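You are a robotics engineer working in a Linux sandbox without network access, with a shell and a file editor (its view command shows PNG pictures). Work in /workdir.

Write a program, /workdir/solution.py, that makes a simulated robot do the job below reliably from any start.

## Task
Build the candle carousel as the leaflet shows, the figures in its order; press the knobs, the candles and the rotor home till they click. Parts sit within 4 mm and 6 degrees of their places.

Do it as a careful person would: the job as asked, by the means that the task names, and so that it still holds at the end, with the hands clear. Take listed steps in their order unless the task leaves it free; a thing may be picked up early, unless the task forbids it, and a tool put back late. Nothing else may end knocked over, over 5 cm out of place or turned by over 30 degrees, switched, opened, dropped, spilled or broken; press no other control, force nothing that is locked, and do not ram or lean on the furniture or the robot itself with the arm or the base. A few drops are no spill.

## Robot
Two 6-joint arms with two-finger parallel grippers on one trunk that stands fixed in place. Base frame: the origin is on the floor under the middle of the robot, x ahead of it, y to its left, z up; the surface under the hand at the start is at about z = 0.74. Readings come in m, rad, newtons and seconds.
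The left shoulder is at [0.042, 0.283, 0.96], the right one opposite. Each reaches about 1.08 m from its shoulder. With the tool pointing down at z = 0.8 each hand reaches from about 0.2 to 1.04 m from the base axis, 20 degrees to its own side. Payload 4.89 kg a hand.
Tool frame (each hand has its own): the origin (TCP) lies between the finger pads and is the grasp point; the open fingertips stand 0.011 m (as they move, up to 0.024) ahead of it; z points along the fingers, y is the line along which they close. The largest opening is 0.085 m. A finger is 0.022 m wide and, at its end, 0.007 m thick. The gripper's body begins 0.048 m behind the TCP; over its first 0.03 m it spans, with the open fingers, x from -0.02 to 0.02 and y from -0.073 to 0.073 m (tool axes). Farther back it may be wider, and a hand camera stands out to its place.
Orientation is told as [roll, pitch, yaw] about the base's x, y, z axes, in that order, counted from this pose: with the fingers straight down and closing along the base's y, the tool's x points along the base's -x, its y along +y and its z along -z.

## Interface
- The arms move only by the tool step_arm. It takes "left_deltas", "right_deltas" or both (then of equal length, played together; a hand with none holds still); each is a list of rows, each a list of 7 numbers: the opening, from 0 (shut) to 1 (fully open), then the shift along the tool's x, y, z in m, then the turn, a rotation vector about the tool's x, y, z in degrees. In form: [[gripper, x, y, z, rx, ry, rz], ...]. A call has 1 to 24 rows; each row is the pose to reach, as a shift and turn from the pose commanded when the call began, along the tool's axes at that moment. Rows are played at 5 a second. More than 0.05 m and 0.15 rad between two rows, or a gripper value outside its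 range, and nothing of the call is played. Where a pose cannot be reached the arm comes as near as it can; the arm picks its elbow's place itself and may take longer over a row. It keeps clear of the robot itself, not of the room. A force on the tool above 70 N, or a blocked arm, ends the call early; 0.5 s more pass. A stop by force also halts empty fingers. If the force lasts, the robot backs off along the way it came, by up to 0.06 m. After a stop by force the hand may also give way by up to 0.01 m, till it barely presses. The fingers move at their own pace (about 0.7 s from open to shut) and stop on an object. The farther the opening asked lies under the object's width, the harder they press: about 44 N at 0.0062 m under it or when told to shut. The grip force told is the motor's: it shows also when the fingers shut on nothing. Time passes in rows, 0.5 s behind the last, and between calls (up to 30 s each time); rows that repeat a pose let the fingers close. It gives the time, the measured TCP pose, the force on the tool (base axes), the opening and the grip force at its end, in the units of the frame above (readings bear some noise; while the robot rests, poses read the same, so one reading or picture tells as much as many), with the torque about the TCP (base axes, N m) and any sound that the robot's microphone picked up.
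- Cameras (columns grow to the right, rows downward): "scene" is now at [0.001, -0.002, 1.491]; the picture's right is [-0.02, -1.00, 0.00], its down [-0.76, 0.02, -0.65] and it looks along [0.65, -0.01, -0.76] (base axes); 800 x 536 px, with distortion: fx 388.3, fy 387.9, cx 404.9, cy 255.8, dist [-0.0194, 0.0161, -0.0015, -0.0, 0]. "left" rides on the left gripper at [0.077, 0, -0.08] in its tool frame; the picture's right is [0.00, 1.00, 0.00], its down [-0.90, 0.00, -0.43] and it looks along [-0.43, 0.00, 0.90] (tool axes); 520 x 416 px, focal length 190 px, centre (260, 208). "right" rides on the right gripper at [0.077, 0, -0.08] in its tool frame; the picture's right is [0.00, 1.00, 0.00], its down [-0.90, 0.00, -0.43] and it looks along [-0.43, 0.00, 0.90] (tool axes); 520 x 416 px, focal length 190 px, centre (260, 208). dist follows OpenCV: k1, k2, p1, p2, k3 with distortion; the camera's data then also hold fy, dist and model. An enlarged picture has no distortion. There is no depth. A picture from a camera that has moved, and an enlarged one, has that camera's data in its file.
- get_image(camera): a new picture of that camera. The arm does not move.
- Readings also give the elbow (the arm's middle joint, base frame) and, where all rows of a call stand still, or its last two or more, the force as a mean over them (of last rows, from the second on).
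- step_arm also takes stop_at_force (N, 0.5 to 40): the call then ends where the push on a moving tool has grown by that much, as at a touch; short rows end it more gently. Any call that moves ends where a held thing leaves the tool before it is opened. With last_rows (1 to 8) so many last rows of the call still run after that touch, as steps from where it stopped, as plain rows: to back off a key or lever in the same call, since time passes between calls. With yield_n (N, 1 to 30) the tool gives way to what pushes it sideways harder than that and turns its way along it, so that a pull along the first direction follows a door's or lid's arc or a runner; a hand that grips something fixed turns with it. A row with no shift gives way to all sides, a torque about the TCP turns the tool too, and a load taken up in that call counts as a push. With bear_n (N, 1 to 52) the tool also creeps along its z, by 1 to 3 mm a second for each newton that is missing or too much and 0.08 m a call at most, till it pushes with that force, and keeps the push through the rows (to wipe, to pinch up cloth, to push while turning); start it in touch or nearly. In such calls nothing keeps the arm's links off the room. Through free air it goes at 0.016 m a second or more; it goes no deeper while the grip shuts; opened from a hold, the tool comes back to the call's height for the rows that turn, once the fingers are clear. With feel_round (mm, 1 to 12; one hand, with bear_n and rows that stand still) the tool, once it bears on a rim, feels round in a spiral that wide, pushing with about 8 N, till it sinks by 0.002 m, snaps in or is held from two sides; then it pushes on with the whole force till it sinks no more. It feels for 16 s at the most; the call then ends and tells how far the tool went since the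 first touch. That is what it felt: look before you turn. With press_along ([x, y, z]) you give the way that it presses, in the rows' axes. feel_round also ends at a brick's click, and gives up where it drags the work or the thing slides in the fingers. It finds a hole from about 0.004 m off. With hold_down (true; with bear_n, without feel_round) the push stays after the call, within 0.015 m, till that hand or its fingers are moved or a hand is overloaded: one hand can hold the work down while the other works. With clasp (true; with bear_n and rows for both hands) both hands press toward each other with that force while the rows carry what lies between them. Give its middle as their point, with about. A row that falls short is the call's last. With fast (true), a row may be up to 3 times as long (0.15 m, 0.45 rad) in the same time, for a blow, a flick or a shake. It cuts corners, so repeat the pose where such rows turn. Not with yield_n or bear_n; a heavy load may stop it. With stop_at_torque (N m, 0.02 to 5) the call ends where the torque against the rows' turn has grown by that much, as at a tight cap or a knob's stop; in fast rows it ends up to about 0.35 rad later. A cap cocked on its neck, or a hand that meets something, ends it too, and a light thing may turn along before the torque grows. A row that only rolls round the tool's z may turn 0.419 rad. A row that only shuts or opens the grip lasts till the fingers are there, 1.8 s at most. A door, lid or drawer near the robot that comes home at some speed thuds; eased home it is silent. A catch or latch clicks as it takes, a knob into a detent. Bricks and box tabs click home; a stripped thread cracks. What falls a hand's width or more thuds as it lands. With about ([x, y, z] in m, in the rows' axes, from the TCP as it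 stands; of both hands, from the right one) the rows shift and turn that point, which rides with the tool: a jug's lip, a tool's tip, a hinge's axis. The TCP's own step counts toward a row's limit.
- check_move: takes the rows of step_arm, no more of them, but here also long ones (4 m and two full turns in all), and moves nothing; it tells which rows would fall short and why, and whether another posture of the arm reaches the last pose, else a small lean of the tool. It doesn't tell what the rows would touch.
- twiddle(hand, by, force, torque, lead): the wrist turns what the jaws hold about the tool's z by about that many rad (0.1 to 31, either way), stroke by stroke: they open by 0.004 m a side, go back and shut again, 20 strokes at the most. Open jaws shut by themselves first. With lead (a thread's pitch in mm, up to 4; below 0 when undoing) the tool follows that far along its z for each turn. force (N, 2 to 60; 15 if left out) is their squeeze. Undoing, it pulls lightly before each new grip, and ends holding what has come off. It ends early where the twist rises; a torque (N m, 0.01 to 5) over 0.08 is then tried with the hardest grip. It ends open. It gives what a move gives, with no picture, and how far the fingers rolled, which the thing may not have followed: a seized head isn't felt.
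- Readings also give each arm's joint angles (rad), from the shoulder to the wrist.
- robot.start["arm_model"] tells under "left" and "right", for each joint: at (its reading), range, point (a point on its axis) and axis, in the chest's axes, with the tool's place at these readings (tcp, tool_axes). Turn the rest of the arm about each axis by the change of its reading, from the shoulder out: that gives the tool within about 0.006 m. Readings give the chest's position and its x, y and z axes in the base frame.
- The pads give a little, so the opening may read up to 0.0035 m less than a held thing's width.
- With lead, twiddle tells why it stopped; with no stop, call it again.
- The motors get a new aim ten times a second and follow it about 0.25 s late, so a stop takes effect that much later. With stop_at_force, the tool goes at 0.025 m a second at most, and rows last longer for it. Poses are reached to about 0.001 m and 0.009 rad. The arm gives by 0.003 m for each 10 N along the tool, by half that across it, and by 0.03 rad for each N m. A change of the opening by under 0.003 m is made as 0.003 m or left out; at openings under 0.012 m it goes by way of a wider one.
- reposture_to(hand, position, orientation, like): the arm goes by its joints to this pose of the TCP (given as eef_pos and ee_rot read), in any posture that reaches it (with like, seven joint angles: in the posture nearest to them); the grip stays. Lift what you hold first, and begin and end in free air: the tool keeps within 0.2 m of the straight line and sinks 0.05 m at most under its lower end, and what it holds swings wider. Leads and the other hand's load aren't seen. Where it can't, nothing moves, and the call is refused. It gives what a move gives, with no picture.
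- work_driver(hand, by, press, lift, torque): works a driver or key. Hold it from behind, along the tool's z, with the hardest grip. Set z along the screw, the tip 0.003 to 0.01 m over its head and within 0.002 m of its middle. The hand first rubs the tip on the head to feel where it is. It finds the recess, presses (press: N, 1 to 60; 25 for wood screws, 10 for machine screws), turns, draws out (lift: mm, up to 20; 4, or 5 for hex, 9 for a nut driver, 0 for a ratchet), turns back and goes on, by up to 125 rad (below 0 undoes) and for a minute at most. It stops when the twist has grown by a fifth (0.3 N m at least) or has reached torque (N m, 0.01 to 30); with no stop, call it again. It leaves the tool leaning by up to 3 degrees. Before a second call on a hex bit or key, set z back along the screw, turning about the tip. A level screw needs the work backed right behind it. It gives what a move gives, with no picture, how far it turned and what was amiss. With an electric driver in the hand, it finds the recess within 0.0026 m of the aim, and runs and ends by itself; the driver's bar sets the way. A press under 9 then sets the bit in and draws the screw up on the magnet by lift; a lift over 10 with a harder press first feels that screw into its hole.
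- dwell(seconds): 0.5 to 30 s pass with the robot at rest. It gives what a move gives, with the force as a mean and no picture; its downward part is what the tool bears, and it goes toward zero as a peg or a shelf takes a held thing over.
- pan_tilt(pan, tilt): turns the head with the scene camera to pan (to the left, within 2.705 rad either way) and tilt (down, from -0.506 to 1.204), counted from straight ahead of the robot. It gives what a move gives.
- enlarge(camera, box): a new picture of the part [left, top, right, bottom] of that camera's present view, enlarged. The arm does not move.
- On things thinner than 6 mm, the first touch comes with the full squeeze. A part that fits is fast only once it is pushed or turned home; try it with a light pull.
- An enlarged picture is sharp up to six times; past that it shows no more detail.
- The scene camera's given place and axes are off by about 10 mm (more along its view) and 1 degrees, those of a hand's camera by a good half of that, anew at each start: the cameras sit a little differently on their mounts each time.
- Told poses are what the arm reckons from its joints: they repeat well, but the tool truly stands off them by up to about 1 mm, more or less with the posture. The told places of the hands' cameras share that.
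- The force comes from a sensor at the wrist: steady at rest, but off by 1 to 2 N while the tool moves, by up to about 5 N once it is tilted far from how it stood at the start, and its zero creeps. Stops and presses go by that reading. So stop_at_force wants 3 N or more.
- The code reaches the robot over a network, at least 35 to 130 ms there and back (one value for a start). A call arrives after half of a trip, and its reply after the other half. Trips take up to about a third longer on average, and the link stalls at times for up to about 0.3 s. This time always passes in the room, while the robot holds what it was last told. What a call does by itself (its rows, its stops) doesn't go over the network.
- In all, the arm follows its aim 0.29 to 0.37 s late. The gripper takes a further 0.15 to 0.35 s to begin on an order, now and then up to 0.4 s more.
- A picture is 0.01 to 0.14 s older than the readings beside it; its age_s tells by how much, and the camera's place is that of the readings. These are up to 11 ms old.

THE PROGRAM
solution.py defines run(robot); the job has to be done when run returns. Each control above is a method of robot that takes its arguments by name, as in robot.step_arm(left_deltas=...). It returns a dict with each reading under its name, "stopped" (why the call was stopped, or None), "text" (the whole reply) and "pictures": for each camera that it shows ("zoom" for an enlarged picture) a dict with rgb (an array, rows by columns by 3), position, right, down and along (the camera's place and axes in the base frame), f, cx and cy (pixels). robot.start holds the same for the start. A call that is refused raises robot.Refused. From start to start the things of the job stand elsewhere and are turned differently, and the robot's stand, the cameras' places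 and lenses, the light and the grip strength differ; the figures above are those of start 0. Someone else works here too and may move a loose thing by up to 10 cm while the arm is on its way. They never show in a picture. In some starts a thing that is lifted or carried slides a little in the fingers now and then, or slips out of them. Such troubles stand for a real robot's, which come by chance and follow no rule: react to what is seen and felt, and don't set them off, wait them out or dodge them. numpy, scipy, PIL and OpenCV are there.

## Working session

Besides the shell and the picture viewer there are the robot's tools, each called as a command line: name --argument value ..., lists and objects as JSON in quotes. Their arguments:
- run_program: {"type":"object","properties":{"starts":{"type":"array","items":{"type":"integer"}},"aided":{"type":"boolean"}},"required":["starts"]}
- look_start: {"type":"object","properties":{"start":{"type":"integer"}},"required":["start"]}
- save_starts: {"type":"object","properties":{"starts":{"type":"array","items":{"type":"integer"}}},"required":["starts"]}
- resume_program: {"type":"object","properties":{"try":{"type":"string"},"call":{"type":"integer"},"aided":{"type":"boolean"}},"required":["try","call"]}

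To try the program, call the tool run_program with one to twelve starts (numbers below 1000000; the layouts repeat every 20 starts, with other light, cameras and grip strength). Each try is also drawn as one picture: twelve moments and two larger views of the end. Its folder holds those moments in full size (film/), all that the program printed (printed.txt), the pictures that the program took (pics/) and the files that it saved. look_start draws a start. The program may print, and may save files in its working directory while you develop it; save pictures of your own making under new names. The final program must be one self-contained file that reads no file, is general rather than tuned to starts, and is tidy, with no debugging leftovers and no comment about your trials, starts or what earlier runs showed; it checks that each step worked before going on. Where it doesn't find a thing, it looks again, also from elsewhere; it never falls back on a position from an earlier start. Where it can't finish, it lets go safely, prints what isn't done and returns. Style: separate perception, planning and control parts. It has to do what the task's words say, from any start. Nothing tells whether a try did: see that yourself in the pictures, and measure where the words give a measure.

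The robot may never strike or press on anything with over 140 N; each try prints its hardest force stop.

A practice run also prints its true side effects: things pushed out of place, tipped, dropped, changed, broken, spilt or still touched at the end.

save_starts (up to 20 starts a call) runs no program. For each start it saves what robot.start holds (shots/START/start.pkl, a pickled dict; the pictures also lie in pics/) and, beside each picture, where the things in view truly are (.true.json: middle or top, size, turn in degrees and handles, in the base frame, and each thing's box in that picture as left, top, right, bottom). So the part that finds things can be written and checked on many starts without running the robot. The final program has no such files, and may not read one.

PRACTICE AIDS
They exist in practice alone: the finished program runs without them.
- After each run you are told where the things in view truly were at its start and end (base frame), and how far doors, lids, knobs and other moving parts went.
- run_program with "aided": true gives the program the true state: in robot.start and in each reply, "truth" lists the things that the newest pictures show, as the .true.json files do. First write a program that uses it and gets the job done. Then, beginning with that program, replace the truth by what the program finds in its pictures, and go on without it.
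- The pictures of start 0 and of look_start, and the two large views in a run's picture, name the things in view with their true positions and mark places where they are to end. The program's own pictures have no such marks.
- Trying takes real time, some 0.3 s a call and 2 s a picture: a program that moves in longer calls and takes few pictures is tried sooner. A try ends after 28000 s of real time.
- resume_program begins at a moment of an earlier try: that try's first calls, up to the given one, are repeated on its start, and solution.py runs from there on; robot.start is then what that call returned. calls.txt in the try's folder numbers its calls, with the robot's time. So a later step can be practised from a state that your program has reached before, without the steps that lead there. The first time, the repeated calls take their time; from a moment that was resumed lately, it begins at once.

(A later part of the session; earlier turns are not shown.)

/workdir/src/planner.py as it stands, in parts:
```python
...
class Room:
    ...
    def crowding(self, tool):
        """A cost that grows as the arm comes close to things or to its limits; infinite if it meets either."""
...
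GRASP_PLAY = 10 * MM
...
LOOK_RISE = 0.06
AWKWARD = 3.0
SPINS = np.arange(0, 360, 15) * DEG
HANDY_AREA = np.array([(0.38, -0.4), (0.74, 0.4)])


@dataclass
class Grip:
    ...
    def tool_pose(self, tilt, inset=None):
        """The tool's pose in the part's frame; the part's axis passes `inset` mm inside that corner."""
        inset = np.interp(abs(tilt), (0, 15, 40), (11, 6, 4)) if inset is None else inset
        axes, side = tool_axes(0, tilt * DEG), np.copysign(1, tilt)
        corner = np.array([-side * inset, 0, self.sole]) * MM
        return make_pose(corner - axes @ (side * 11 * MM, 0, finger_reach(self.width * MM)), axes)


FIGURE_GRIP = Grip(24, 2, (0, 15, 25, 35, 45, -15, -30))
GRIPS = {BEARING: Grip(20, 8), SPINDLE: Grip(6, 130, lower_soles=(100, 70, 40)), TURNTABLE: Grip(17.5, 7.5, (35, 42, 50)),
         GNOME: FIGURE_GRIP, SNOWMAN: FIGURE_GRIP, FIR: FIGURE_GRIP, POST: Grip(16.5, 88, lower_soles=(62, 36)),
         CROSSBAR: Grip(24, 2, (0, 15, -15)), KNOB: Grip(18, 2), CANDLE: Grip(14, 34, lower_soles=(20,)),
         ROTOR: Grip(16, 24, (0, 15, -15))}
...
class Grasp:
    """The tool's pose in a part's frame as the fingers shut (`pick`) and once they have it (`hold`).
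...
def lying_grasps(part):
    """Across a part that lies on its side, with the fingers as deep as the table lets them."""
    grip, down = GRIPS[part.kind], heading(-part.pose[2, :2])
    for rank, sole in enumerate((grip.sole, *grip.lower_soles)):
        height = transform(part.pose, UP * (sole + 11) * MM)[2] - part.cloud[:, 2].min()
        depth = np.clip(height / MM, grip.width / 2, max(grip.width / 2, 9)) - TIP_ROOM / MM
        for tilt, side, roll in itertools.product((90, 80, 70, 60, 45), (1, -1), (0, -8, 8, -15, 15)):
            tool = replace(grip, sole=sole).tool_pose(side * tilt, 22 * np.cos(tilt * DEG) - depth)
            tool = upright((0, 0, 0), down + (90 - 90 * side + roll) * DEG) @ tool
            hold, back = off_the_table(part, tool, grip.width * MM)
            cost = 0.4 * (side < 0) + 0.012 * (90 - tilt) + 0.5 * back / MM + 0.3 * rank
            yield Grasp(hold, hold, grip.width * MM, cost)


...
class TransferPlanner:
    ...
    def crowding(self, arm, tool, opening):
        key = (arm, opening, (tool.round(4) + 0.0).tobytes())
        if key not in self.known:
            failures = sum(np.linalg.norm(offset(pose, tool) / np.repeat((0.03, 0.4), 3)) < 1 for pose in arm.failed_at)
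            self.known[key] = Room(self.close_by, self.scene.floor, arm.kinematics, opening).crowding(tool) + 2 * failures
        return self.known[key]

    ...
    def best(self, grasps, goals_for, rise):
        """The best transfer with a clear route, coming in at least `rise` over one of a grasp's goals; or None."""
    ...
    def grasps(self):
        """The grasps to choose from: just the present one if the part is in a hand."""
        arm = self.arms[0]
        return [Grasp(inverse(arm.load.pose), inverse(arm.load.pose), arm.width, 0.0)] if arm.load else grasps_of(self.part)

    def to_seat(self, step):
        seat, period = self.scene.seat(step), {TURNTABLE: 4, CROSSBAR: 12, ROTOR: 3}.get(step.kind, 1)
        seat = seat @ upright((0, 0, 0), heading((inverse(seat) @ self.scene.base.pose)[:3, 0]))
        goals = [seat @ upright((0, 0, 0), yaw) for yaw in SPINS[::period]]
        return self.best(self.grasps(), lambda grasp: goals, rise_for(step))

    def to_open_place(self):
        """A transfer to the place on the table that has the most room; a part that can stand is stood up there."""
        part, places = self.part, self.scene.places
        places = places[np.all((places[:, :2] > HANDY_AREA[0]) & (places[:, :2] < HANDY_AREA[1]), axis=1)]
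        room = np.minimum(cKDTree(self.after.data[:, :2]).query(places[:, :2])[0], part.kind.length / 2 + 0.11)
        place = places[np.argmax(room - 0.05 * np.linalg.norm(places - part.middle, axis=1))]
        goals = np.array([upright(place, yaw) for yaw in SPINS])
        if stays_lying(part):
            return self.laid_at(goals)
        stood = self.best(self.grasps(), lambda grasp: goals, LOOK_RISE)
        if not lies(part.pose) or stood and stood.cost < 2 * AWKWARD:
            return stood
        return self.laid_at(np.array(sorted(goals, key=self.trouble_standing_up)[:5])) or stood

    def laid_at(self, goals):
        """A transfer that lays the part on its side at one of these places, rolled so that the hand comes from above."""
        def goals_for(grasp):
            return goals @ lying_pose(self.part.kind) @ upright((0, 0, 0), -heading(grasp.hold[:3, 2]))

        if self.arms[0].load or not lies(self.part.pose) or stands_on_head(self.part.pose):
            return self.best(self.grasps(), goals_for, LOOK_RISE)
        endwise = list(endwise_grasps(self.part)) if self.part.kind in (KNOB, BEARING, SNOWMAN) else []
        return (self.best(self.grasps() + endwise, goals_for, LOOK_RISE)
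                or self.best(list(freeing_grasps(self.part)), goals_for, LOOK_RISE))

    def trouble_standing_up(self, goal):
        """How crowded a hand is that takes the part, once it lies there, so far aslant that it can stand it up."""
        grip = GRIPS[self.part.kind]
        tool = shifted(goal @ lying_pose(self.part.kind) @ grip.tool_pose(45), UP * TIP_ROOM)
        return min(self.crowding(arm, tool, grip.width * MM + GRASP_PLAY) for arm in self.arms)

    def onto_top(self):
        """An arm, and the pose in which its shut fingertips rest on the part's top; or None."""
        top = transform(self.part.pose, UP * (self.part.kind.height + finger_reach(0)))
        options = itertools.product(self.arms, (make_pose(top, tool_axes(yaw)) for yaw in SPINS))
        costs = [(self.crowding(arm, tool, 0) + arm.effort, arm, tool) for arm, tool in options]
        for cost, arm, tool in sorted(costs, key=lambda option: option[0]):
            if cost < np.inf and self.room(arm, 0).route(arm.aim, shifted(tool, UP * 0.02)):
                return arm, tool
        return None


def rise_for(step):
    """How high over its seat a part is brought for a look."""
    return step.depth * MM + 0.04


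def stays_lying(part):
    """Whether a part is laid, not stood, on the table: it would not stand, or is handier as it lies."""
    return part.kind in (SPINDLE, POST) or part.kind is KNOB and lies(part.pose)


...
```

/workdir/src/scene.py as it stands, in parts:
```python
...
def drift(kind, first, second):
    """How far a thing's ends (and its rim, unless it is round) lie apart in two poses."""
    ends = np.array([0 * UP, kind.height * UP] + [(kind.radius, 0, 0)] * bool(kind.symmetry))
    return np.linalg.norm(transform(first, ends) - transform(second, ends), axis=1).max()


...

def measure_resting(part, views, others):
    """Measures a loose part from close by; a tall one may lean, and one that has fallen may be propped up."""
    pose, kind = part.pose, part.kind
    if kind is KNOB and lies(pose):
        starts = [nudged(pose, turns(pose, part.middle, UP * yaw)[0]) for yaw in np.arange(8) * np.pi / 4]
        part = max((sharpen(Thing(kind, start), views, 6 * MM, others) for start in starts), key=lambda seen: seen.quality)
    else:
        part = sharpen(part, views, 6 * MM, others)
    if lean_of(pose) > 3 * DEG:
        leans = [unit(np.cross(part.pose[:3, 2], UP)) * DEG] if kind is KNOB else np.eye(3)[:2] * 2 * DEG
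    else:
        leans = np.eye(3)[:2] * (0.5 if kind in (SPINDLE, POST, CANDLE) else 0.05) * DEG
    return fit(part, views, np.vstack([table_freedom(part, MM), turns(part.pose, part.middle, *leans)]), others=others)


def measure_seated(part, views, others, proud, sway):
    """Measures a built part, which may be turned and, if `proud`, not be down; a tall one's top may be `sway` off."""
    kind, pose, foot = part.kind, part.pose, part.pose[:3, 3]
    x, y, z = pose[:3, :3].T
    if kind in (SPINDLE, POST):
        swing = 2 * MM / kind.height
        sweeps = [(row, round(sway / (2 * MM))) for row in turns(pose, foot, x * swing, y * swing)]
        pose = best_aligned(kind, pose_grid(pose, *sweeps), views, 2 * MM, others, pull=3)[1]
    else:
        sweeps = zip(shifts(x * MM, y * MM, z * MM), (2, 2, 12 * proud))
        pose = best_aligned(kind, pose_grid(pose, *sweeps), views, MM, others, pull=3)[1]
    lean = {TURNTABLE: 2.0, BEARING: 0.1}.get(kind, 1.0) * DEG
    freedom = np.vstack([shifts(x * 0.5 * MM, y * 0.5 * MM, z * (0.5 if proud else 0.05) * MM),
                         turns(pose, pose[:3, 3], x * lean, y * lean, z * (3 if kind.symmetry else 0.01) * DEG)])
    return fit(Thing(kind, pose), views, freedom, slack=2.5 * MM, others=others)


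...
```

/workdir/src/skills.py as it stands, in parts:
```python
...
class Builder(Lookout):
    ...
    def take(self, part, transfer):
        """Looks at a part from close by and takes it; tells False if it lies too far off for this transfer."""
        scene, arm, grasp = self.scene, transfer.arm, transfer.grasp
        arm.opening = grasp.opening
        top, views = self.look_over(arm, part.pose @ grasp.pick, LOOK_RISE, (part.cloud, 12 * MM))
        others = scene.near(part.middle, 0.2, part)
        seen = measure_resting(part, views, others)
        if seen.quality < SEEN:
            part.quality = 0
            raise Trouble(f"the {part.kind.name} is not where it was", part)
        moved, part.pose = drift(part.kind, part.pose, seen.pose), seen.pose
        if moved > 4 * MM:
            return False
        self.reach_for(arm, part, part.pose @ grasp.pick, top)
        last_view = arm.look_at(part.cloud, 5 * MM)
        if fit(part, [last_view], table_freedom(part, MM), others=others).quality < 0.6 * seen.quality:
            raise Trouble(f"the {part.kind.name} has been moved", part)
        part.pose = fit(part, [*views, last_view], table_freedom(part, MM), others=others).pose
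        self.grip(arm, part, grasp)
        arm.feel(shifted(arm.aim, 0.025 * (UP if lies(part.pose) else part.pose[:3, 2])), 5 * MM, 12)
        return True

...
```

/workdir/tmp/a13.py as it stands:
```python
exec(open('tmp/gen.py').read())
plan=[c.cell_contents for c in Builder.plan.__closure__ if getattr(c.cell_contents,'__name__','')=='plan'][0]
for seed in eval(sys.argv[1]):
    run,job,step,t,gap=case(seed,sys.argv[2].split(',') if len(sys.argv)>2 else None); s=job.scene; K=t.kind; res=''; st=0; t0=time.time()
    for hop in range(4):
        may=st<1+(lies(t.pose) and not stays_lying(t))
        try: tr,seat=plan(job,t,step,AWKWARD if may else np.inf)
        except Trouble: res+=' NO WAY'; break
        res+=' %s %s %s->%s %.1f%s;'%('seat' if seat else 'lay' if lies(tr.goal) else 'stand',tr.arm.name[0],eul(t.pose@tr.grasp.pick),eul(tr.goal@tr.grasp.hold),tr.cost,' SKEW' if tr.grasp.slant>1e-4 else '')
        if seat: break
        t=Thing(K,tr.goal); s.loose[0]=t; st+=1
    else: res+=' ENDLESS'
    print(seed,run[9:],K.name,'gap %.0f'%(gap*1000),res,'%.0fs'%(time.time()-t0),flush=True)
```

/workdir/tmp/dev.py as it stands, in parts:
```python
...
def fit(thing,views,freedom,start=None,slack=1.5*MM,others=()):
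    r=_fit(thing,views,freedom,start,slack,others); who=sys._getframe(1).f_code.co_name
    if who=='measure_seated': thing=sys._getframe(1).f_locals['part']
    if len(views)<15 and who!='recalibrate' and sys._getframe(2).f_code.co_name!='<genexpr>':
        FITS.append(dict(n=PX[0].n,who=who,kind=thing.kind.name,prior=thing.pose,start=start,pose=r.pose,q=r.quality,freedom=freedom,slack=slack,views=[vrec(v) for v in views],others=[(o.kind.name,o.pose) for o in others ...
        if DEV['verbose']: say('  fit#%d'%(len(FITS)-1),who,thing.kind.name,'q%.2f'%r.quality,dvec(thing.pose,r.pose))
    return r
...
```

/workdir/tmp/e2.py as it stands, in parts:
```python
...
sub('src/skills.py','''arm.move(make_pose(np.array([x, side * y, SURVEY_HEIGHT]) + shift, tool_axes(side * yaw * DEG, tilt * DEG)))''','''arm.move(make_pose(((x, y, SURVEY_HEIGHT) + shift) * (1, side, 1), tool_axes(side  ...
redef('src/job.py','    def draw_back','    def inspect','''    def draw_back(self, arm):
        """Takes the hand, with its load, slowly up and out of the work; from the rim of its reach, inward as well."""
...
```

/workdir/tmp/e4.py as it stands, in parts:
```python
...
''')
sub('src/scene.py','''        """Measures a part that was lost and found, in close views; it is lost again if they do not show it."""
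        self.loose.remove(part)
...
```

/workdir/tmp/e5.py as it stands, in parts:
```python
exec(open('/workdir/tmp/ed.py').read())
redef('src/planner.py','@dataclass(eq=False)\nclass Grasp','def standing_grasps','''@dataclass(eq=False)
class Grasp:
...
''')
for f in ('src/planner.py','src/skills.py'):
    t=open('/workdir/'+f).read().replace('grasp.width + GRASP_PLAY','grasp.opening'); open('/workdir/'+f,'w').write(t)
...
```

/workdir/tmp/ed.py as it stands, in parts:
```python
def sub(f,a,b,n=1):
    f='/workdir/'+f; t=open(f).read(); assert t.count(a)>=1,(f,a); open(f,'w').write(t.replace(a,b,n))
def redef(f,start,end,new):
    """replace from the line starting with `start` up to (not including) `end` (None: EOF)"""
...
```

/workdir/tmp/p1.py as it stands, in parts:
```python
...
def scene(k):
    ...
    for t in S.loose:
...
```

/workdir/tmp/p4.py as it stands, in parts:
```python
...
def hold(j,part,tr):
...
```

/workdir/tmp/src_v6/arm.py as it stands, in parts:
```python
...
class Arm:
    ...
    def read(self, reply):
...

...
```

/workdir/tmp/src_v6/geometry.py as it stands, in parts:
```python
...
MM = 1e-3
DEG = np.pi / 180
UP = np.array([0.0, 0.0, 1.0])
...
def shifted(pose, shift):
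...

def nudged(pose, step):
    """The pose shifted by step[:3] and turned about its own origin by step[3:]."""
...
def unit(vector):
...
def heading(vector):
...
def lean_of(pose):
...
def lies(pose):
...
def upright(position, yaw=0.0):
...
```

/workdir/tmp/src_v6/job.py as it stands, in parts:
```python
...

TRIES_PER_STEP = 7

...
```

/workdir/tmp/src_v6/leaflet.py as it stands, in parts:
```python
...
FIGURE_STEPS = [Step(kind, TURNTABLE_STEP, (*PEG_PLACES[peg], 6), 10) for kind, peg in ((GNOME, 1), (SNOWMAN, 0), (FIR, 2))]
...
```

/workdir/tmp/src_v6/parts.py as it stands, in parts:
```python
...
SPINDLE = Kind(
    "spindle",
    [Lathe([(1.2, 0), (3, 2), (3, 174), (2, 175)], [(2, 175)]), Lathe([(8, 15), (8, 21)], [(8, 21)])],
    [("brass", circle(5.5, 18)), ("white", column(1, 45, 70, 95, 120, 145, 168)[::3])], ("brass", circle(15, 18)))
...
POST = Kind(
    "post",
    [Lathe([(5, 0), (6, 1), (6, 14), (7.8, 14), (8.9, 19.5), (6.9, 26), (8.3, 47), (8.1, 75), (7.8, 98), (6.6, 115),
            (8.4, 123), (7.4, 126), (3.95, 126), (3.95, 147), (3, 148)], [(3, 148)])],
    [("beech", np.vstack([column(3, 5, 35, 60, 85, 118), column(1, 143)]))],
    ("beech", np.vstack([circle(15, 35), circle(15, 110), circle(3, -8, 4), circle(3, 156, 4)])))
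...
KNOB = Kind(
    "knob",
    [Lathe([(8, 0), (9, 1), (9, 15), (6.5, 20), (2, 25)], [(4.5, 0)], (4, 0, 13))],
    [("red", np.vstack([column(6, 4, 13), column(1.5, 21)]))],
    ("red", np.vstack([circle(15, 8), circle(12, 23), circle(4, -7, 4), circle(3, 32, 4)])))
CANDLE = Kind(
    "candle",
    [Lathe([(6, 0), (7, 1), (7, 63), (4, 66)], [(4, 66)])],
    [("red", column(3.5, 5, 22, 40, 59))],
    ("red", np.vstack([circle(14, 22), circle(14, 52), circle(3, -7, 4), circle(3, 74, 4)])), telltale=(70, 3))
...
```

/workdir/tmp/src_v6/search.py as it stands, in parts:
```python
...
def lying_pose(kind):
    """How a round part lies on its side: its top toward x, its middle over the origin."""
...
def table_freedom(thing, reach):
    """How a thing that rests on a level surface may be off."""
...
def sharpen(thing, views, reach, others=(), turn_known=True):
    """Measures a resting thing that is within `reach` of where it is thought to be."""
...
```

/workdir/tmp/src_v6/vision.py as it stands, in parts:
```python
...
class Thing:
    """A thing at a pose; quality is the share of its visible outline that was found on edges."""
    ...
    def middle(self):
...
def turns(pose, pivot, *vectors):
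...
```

```bash
cd /workdir; (python tmp/a13.py "range(0,60)" > tmp/before.txt 2>&1 &) ; sleep 5; python - <<'E'
exec(open('tmp/ed.py').read())
redef('src/planner.py','    def to_open_place(self):','    def laid_at(self','''    def open_places(self):
        """Three places on the table that have the most room and lie handy for an arm, best first."""
        part, places = self.part, self.scene.places
        places = places[np.all((places[:, :2] > HANDY_AREA[0]) & (places[:, :2] < HANDY_AREA[1]), axis=1)]
        reach = np.min([np.linalg.norm((places - arm.kinematics.root)[:, :2], axis=1) for arm in self.arms], axis=0)
        room = np.minimum(cKDTree(self.after.data[:, :2]).query(places[:, :2])[0], part.kind.length / 2 + 0.11)
        merits = room - 0.05 * np.linalg.norm(places - part.middle, axis=1) - 0.6 * np.maximum(HANDY_REACH - reach, 0)
        for _ in range(3):
            place = places[merits.argmax()]
            merits[np.linalg.norm(places - place, axis=1) < 0.12] = -np.inf
            yield place

    def to_open_place(self):
        """A transfer to an open place on the table: the first that is not awkward, else the least awkward; or None."""
        transfers = []
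        for transfer in filter(None, map(self.to_place, self.open_places())):
            if transfer.cost < AWKWARD:
                return transfer
            transfers.append(transfer)
        return min(transfers, key=lambda transfer: transfer.cost, default=None)

    def to_place(self, place):
        """A transfer that stands the part up at this place, or else lays it there so that it is handy to take."""
        goals = np.array([upright(place, yaw) for yaw in SPINS])
        stood = None if stays_lying(self.part) else self.best(self.grasps(), lambda grasp: goals, LOOK_RISE)
        if not (lies(self.part.pose) or stays_lying(self.part)) or stood and stood.cost < 2 * AWKWARD:
            return stood
        return self.laid_at(np.array(sorted(goals, key=self.trouble_taking)[:8])) or stood

''')
redef('src/planner.py','    def trouble_standing_up(self','    def onto_top(self','''    def trouble_taking(self, goal):
        """How crowded a hand is that takes the part, once it lies there, aslant enough to bring it upright."""
        kind, grip = self.part.kind, GRIPS[self.part.kind]
        tool = goal @ lying_pose(kind) @ grip.tool_pose(70 if stays_lying(self.part) else 45)
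        return min(self.crowding(arm, shifted(tool, UP * 5 * MM), grip.width * MM + GRASP_PLAY) for arm in self.arms)

''')
sub('src/planner.py','''HANDY_AREA = np.array([(0.38, -0.4), (0.74, 0.4)])
''','''HANDY_AREA = np.array([(0.38, -0.4), (0.74, 0.4)])
HANDY_REACH = 0.48
''')
sub('src/planner.py','''            cost = 0.4 * (side < 0) + 0.012 * (90 - tilt) + 0.5 * back / MM + 0.3 * rank
            yield Grasp(hold, hold, grip.width * MM, cost)
''','''            bite = depth - back / MM
            cost = 0.4 * (side < 0) + 0.012 * (90 - tilt) + 0.3 * back / MM + 0.1 * rank + 4 * np.exp(-bite / 1.8)
            if bite > 2:
                yield Grasp(hold, hold, grip.width * MM, cost)
''')
sub('src/job.py','TRIES_PER_STEP = 7','TRIES_PER_STEP = 10')
E
sleep 240; cat tmp/before.txt
```

```text
0 28 snowman gap 122  seat r 148/18/-8->-61/-74/-4 4.4; 1s
1 27 post gap 2  seat r -147/-30/0->65/60/-0 1.5; 3s
2 29 snowman gap 3  seat l 37/18/0->48/-76/-5 2.6; 1s
3 29 spindle gap 21  seat r -12/-22/0->-5/70/-0 1.9; 1s
4 9 post gap 2  seat r 8/30/15->-40/-60/-0 6.4; 1s
5 26 candle gap 21  seat r -42/-0/15->63/-90/-0 4.5; 2s
6 27 post gap 2  seat r -117/-30/0->75/60/-0 1.4; 4s
7 9 knob gap 2  seat l -178/-45/0->-143/45/0 1.8; 1s
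8 25 snowman gap 14  seat r -127/-53/0->-104/43/7 2.0; 1s
9 27 candle gap 107  seat r 78/20/0->-61/-70/0 2.5; 3s
10 24 gnome gap 19  seat r -131/30/0->93/-73/-1 4.8; 1s
11 22 spindle gap 7  seat r 53/-22/0->136/70/0 1.2; 1s
12 28 snowman gap 18  seat r 149/-28/8->129/65/5 4.9; 1s
13 26 candle gap 31  seat r 11/-30/0->-96/60/0 2.1; 1s
14 22 candle gap 38  seat r 51/45/-15->-116/-45/-0 6.0; 6s
15 9 candle gap 13  seat r 7/-30/0->50/60/0 1.6; 1s
16 28 post gap 2  lay r 30/-0/0->30/-0/0 2.2; seat r 30/10/0->-58/-80/-0 1.5; 5s
17 26 spindle gap 6  seat l 92/-22/-0->-142/70/0 1.9; 2s
18 22 candle gap 79  seat r 24/45/0->74/-45/0 2.8; 3s
19 28 post gap 2  seat l 3/20/0->15/-70/0 3.6; 1s
20 24 post gap 2  seat r -139/-45/-15->-82/45/-0 8.1; 2s
21 24 candle gap 40  seat r -116/-30/0->-14/60/-0 1.2; 3s
22 29 fir gap 6  lay r 131/20/0->105/20/0 4.1 SKEW; seat r 105/-56/0->119/39/1 2.4; 2s
23 26 candle gap 58  seat r -124/-30/0->-97/60/0 1.2; 2s
24 27 snowman gap 3  lay r 114/-0/0->-150/0/0 1.9; seat r -60/-38/0->153/56/6 1.8; 1s
25 28 spindle gap 14  seat l 6/-22/0->-140/70/-0 3.1; 1s
26 29 post gap 2  seat l -175/-45/15->-141/45/0 5.3; 1s
27 26 candle gap 90  seat r 109/-30/0->-98/60/0 1.3; 3s
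28 22 candle gap 2  seat r -126/20/0->-27/-70/-0 1.6; 1s
29 9 bearing gap 2  lay r -118/-40/0->-90/-40/0 3.1 SKEW; seat l 90/-45/0->108/45/0 1.3; 2s
30 26 gnome gap 18  seat r 105/-41/15->107/60/0 6.6; 1s
31 27 bearing gap 22  seat r 33/20/-15->64/-70/-0 6.3; 0s
32 9 spindle gap 11  seat r 166/-22/-0->136/70/0 1.6; 2s
33 9 post gap 16  seat r 6/-20/-8->9/70/-0 4.0; 1s
34 26 bearing gap 18  seat r -5/30/0->16/-60/-0 2.4; 1s
35 26 fir gap 17  seat l 35/-41/0->-165/55/-2 2.7; 1s
36 27 gnome gap 15  seat r -113/-40/0->-95/62/3 3.2; 1s
37 22 candle gap 12  lay r 115/-0/0->60/-0/0 0.7; seat l 60/-30/0->-66/60/-0 1.4; 6s
38 22 post gap 22  seat l -5/-0/0->33/-90/0 1.2; 3s
39 9 post gap 16  seat r 29/30/0->-34/-60/-0 3.0; 1s
40 26 candle gap 2  seat r -27/-30/-0->-96/60/0 1.4; 2s
41 25 spindle gap 2  seat r -142/-22/0->-88/70/-0 1.4; 1s
42 26 candle gap 2  lay r 34/-0/0->30/-0/0 1.5; seat r 30/-45/0->-111/45/0 1.6; 4s
43 27 bearing gap 56  seat r 81/-45/0->88/45/-0 1.2; 1s
44 25 spindle gap 12  seat r -136/-22/0->134/70/0 1.3; 2s
45 9 post gap 2  seat r 62/10/0->-50/-80/-0 1.6; 1s
46 22 bearing gap 64  seat r -149/20/0->-41/-70/-0 1.9; 1s
47 26 candle gap 126  seat r -11/-30/0->-100/60/0 1.2; 1s
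48 22 fir gap 27  seat r -124/-41/0->145/58/-4 2.6; 1s
49 26 fir gap 27  seat r 57/21/0->11/-75/2 2.7; 1s
50 22 candle gap 74  seat r 21/20/0->-33/-70/-0 1.5; 1s
51 27 candle gap 46  seat r 104/10/0->-19/-80/0 1.4; 3s
52 9 knob gap 63  seat l -103/-20/0->-123/70/0 1.1; 1s
53 29 bearing gap 11  seat r -142/30/0->-110/-60/-0 3.0; 1s
54 24 gnome gap 3  seat l -163/21/15->46/-81/-3 7.6; 0s
55 9 candle gap 2  lay r 29/20/0->90/20/0 1.7; seat r 90/-30/0->65/60/0 1.1; 4s
56 24 candle gap 85  seat r 79/20/0->88/-70/0 2.2; 2s
57 26 candle gap 87  seat r 122/-30/0->-97/60/0 1.3; 2s
58 28 snowman gap 86  seat r 154/18/0->-58/-74/-4 3.3; 1s
59 25 spindle gap 5  seat r 22/-32/0->9/60/-0 2.6; 1s
```

```bash
cd /workdir; python - <<'E'
exec(open('tmp/ed.py').read())
redef('src/scene.py','def measure_resting(','def measure_seated(','''def measure_resting(part, views, others, floor):
    """Measures a loose part from close by; a tall one may lean, and one that has fallen may be propped up."""
    pose, kind = part.pose, part.kind
    flat = upright(np.r_[part.middle[:2], floor], heading(pose[:3, 2])) @ lying_pose(kind)
    if lies(pose) and drift(kind, flat, pose) < 6 * MM:
        starts = [nudged(flat, turns(flat, part.middle, UP * yaw)[0]) for yaw in np.arange(8 if kind is KNOB else 1) * np.pi / 4]
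        leans = [unit(np.cross(pose[:3, 2], UP)) * 0.4 * MM / kind.height]
    elif lean_of(pose) > 3 * DEG:
        starts, leans = [pose], np.eye(3)[:2] * 2 * DEG
    else:
        starts, leans = [pose], np.eye(3)[:2] * (0.5 if kind in (SPINDLE, POST, CANDLE) else 0.05) * DEG
    part = max((sharpen(Thing(kind, start), views, 6 * MM, others) for start in starts), key=lambda seen: seen.quality)
    return fit(part, views, np.vstack([table_freedom(part, MM), turns(part.pose, part.middle, *leans)]), others=others)


''')
sub('src/skills.py',"measure_resting(part, views, others)","measure_resting(part, views, others, scene.floor)")
sub('src/planner.py','''        return self.best(self.grasps(), lambda grasp: goals, rise_for(step))
''','''        grasps = [grasp for grasp in self.grasps() if step not in FIGURE_STEPS or shows_the_peg(grasp)]
        return self.best(grasps, lambda grasp: goals, rise_for(step))
''')
sub('src/planner.py','''def stays_lying(part):''','''def shows_the_peg(grasp):
    """Whether the hand's tilt lets its camera watch the peg under a figure that is held like this."""
    return -32 * DEG < np.arctan2(-grasp.hold[2, 0], -grasp.hold[2, 2]) < 47 * DEG


def stays_lying(part):''')
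E
cat src/geometry.py | sed -n 1,99p | grep -n "def tool_axes" -A6; python - <<'E'
import sys; sys.path.insert(0,'/workdir/src')
from planner import *
for t in (-45,-30,0,35,45,60): 
    h=upright((0,0,0),1)@FIGURE_GRIP.tool_pose(t); print(t,np.arctan2(-h[2,0],-h[2,2])/DEG)
E
```

```text
97:def tool_axes(yaw, tilt=0.0):
98-    """Fingers down, tipped by `tilt` toward the heading `yaw`; the camera trails behind."""
99-    return about_z(yaw) @ turn([0, -tilt, 0]) @ np.diag([-1.0, 1.0, -1.0])
-45 -45.0
-30 -29.999999999999996
0 -0.0
35 35.0
45 45.0
60 59.99999999999999
```

```bash
cd /workdir; ./mk "DEV['keys']=('Trouble','Error','NOT','END','TOP','WANTED','Not done'); DEV['maxrec']=14; DEV['slip']=0.3"; (python tmp/a13.py "range(0,50)" > tmp/o1.txt 2>&1 &) ; python tmp/a13.py "range(50,100)" > tmp/o2.txt 2>&1; sleep 20; cat tmp/o1.txt tmp/o2.txt | cut -c1-150
```

```text
2802 lines
0 28 snowman gap 122  lay l -31/-18/0->-60/-18/0 0.9; lay l -60/-18/0->-60/-18/0 0.8; lay l -60/-18/0->-60/-18/0 0.8; lay l -60/-18/0->-60/-18/0 0.8; 
1 27 post gap 2  seat r -147/-30/0->65/60/-0 1.6; 3s
2 29 snowman gap 3  stand r 37/38/0->7/-60/0 2.0; seat l -120/35/0->-124/32/6 1.2; 2s
3 29 spindle gap 21  seat l -12/-22/0->85/70/0 1.9; 1s
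4 9 post gap 2  lay l -172/-0/-8->-75/-0/0 3.2; seat r -75/-20/0->-3/70/-0 1.2; 4s
5 26 candle gap 21  lay r 138/-0/0->135/-0/0 0.7; seat r -45/10/0->63/-80/-0 1.7; 4s
6 27 post gap 2  seat r -117/-30/0->75/60/-0 1.4; 3s
7 9 knob gap 2  seat l -178/-45/0->-143/45/0 1.8; 1s
8 25 snowman gap 14  seat r -127/-53/0->-104/43/7 2.1; 0s
9 27 candle gap 107  seat r 78/20/0->-61/-70/0 2.5; 3s
10 24 gnome gap 19  stand r -130/40/8->-47/-60/0 4.0; seat l -75/25/0->-78/28/1 1.0; 4s
11 22 spindle gap 7  seat r 53/-22/0->136/70/0 2.2; 0s
12 28 snowman gap 18  lay r 150/-8/0->135/-8/0 1.0; lay r 135/-8/0->135/-8/0 0.7; lay r 135/-8/0->135/-8/0 0.7; lay r 135/-8/0->135/-8/0 0.7; ENDLESS 
13 26 candle gap 31  seat r 11/-45/0->-111/45/0 2.2; 1s
14 22 candle gap 38  lay r -129/-0/0->-30/-0/0 1.3; seat l -30/-45/0->-41/45/-0 1.5; 6s
15 9 candle gap 13  seat r 7/-30/0->50/60/0 1.8; 1s
16 28 post gap 2  lay r 30/-0/0->75/-0/0 2.3; seat r 75/10/0->-58/-80/-0 1.6; 6s
17 26 spindle gap 6  seat r -88/12/0->23/-80/-0 2.1; 1s
18 22 candle gap 79  seat r 24/45/0->74/-45/0 3.0; 2s
19 28 post gap 2  lay r -177/-0/0->-15/-0/0 1.2; seat l -15/-20/0->-135/70/-0 1.2; 3s
20 24 post gap 2  lay r 41/20/0->120/20/0 2.1; seat l -60/-20/0->-67/70/-0 1.2; 6s
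21 24 candle gap 40  seat r -116/-30/0->-14/60/-0 1.4; 2s
22 29 fir gap 6  lay r 131/20/0->90/20/0 4.1 SKEW; seat r 90/-56/0->119/39/1 2.3; 2s
23 26 candle gap 58  seat r -124/-30/0->-97/60/0 1.4; 1s
24 27 snowman gap 3  lay l 114/-0/0->-135/0/0 2.1; stand l -45/-53/0->-101/45/-0 1.5; seat r 150/35/0->149/30/5 1.3; 3s
25 28 spindle gap 14  seat r 6/-47/0->70/45/0 2.7; 1s
26 29 post gap 2  lay l 5/-0/0->105/-0/0 1.8; seat l -75/-20/0->-126/70/-0 1.1; 5s
27 26 candle gap 90  seat r 109/-30/0->-98/60/0 1.5; 2s
28 22 candle gap 2  seat r -126/20/0->-27/-70/-0 1.7; 1s
29 9 bearing gap 2  lay r -118/-40/0->-90/-40/0 3.1 SKEW; seat l 90/-45/0->108/45/0 1.3; 2s
30 26 gnome gap 18  stand l -72/40/0->-74/-60/0 3.7; seat r 105/35/0->61/35/0 1.2; 3s
31 27 bearing gap 22  lay r -147/-0/0->-90/-0/0 1.1; seat r -90/-45/-0->-101/45/0 1.4; 2s
32 9 spindle gap 11  seat r 166/-22/-0->61/70/0 1.8; 1s
33 9 post gap 16  lay r 6/-10/0->-0/-10/0 1.8; seat l -0/-30/0->2/60/-0 1.3; 3s
34 26 bearing gap 18  seat r -5/30/0->16/-60/-0 2.4; 1s
35 26 fir gap 17  seat l 35/-56/0->-180/41/-3 2.4; 1s
36 27 gnome gap 15  stand r 67/40/0->-19/-60/0 2.5; seat l -90/25/0->-91/27/3 1.0; 2s
37 22 candle gap 12  lay r 115/-0/0->150/-0/0 0.8; seat r 150/-30/0->24/60/0 2.4; 4s
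38 22 post gap 22  seat l -5/-0/0->33/-90/0 1.2; 2s
39 9 post gap 16  seat r 29/20/-8->-41/-70/-0 2.9; 1s
40 26 candle gap 2  seat r -27/-30/-0->-96/60/0 1.6; 2s
41 25 spindle gap 2  seat r -142/-22/0->-88/70/-0 2.6; 0s
42 26 candle gap 2  lay r 34/-0/0->30/-0/0 1.5; seat r 30/-45/0->-111/45/0 1.7; 4s
43 27 bearing gap 56  seat r 81/-45/0->88/45/-0 1.3; 1s
44 25 spindle gap 12  seat r -136/-22/0->134/70/0 2.2; 1s
45 9 post gap 2  seat r 62/10/0->-50/-80/-0 1.7; 1s
46 22 bearing gap 64  seat r -149/20/0->-41/-70/-0 2.0; 1s
47 26 candle gap 126  seat r -11/-30/0->-100/60/0 1.4; 1s
48 22 fir gap 27  seat r -124/-56/0->160/42/-3 2.6; 0s
49 26 fir gap 27  seat r -123/-56/0->161/42/-4 2.4; 0s
50 22 candle gap 74  seat r 21/20/0->-33/-70/-0 1.7; 1s
51 27 candle gap 46  seat r 104/10/0->-19/-80/0 1.6; 2s
52 9 knob gap 63  seat l -103/-20/0->-123/70/0 1.2; 1s
53 29 bearing gap 11  seat l -142/30/8->-163/-60/0 2.9; 1s
54 24 gnome gap 3  lay r 15/-10/0->15/-10/0 1.4; seat l 15/-55/0->-45/48/-1 2.1; 1s
55 9 candle gap 2  lay r 29/20/0->-0/20/0 1.6; seat r -0/-30/0->5/60/-0 1.3; 2s
56 24 candle gap 85  seat r 79/20/0->88/-70/0 2.4; 2s
57 26 candle gap 87  seat r 122/-30/0->-97/60/0 1.5; 2s
58 28 snowman gap 86  lay r -26/-8/0->-75/-8/0 0.8; stand l 105/38/0->-88/-60/0 1.8; seat r -15/35/-0->120/29/4 8.7; 4s
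59 25 spindle gap 5  lay l 22/-2/0->30/-2/0 1.3; seat l 30/-22/0->-66/70/-0 1.7; 1s
60 22 snowman gap 84  lay r 132/-0/0->135/-0/0 52.5; seat r -45/-53/0->-102/39/3 2.0; 2s
61 27 fir gap 23  seat r 157/-56/0->29/39/0 2.9; 1s
62 27 knob gap 82  seat r -132/-20/0->128/70/-0 1.2; 2s
63 27 post gap 2  seat r 116/-30/0->71/60/-0 1.6; 2s
64 22 bearing gap 43  seat l 176/20/0->51/-70/0 2.6; 0s
65 22 bearing gap 96  seat r 101/-45/0->96/45/0 1.3; 1s
66 24 candle gap 2  lay r -12/-0/0->30/-0/0 1.2; seat r 30/-30/0->-4/60/0 1.4; 2s
67 29 fir gap 32  lay r -141/-11/-15->-75/-11/0 4.8; seat r -75/-56/0->125/39/1 2.4; 2s
68 27 post gap 6  seat r -87/-30/0->-90/60/0 1.3; 3s
69 26 post gap 2  seat r -115/-45/8->-95/45/0 4.0; 3s
70 25 fir gap 61  stand l -96/41/0->24/-60/0 2.2; seat r 105/35/0->105/30/-3 1.4; 2s
71 27 post gap 2  seat r 9/45/-8->-86/-45/0 4.1; 2s
72 28 bearing gap 11  seat l 148/20/0->24/-70/0 2.4; 1s
73 29 post gap 2  seat r 64/-20/0->2/70/-0 1.4; 2s
74 22 candle gap 14  seat r 24/20/-0->-17/-70/-0 1.6; 2s
75 25 gnome gap 64  lay r -23/-10/0->-15/-10/0 1.2; seat l -15/-55/0->-16/45/0 2.1; 1s
76 27 candle gap 1  lay r 68/-0/0->60/-0/0 1.4; seat r 60/-30/0->69/60/-0 1.4; 4s
77 26 candle gap 63  seat r 106/10/0->57/-80/-0 1.6; 2s
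78 25 post gap 6  lay l 15/-0/0->120/-0/0 2.1; seat l -60/-20/0->-131/70/-0 1.2; 6s
79 26 candle gap 22  seat r 40/-30/0->106/60/-0 1.8; 2s
80 9 candle gap 2  seat r 56/-30/0->52/60/0 1.3; 3s
81 26 post gap 2  lay r -9/-20/0->-15/-20/0 3.7 SKEW; seat r -15/-20/0->-86/70/0 1.2; 5s
82 25 fir gap 83  stand l 28/-56/0->-113/45/0 2.0; seat r 105/35/0->105/30/-3 1.4; 2s
83 25 snowman gap 23  stand l -56/38/0->-74/-60/-0 3.1; seat l -90/35/0->-120/31/6 1.4; 3s
84 22 candle gap 1  seat r -95/-45/0->148/45/0 3.0; 1s
85 25 bearing gap 53  seat r 10/30/0->84/-60/0 1.7; 1s
86 9 knob gap 19  lay r 24/-0/0->-75/-0/0 1.3; seat l 15/-20/0->13/70/-0 1.2; 1s
87 28 post gap 2  lay r 33/-0/0->-0/-0/0 0.9; seat r 180/-0/-15->-62/-90/-0 17.3; 4s
88 28 gnome gap 52  lay l 22/-10/0->15/-10/0 1.3; lay r 15/-10/0->15/-10/0 1.1; lay r 15/-10/0->15/-10/0 1.1; lay r 15/-10/0->15/-10/0 1.1; ENDLESS 2s
89 24 candle gap 11  lay r 35/20/0->75/20/0 3.5 SKEW; seat r -105/-30/0->-24/60/-0 1.4; 6s
90 25 fir gap 58  stand r -112/41/0->-47/-60/0 2.3; seat r 105/35/0->105/30/-3 1.4; 2s
91 25 snowman gap 21  stand r 27/38/0->96/-60/0 1.8; seat r -120/35/0->-120/31/6 1.4; 2s
92 27 knob gap 31  seat r 15/-20/0->64/70/-0 1.2; 1s
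93 25 post gap 2  lay l 9/-0/0->120/-0/0 2.0; seat r -60/-20/0->-15/70/-0 1.4; 7s
94 26 gnome gap 8  lay r 8/-0/0->-105/-0/0 1.8; stand l 75/-55/-0->106/45/-0 1.9; seat r 135/35/0->61/35/0 1.3; 3s
95 27 post gap 2  seat r 11/30/0->-116/-60/0 1.9; 3s
96 22 post gap 12  seat r 33/-30/0->65/60/0 1.4; 2s
97 22 candle gap 85  seat l 65/-30/0->7/60/-0 1.4; 4s
98 24 candle gap 1  lay r 142/-0/0->135/-0/0 1.4; seat r 135/-45/0->136/45/0 1.9; 3s
99 9 post gap 11  seat r -16/-20/0->-16/70/-0 1.3; 1s
```

```bash
cd /workdir; ls; wc -l src/*.py; cat mk; ls runs | tail -20
```

```text
build.py
mk
pics
runs
shots
solution.py
src
start0
tmp
   129 src/arm.py
   120 src/fallen.py
    99 src/geometry.py
    95 src/job.py
    59 src/kinematics.py
    31 src/leaflet.py
   166 src/parts.py
   507 src/planner.py
   344 src/scene.py
   230 src/search.py
   174 src/shapes.py
   400 src/skills.py
   308 src/vision.py
  2662 total
#!/bin/bash
# ./mk [python overrides]: dev build
cd /workdir; echo "$1" > tmp/over.py; python build.py tmp/dev.py tmp/over.py && python -c "import ast;ast.parse(open('solution.py').read())"
024_start15
024_start18
024_start3
024_start6
025_start25
025_start27
025_start28
025_start29
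026_start25
026_start27
026_start28
026_start29
027_start25
027_start28
027_start29
027_start33
028_start30
028_start33
029_start31
029_start33
```

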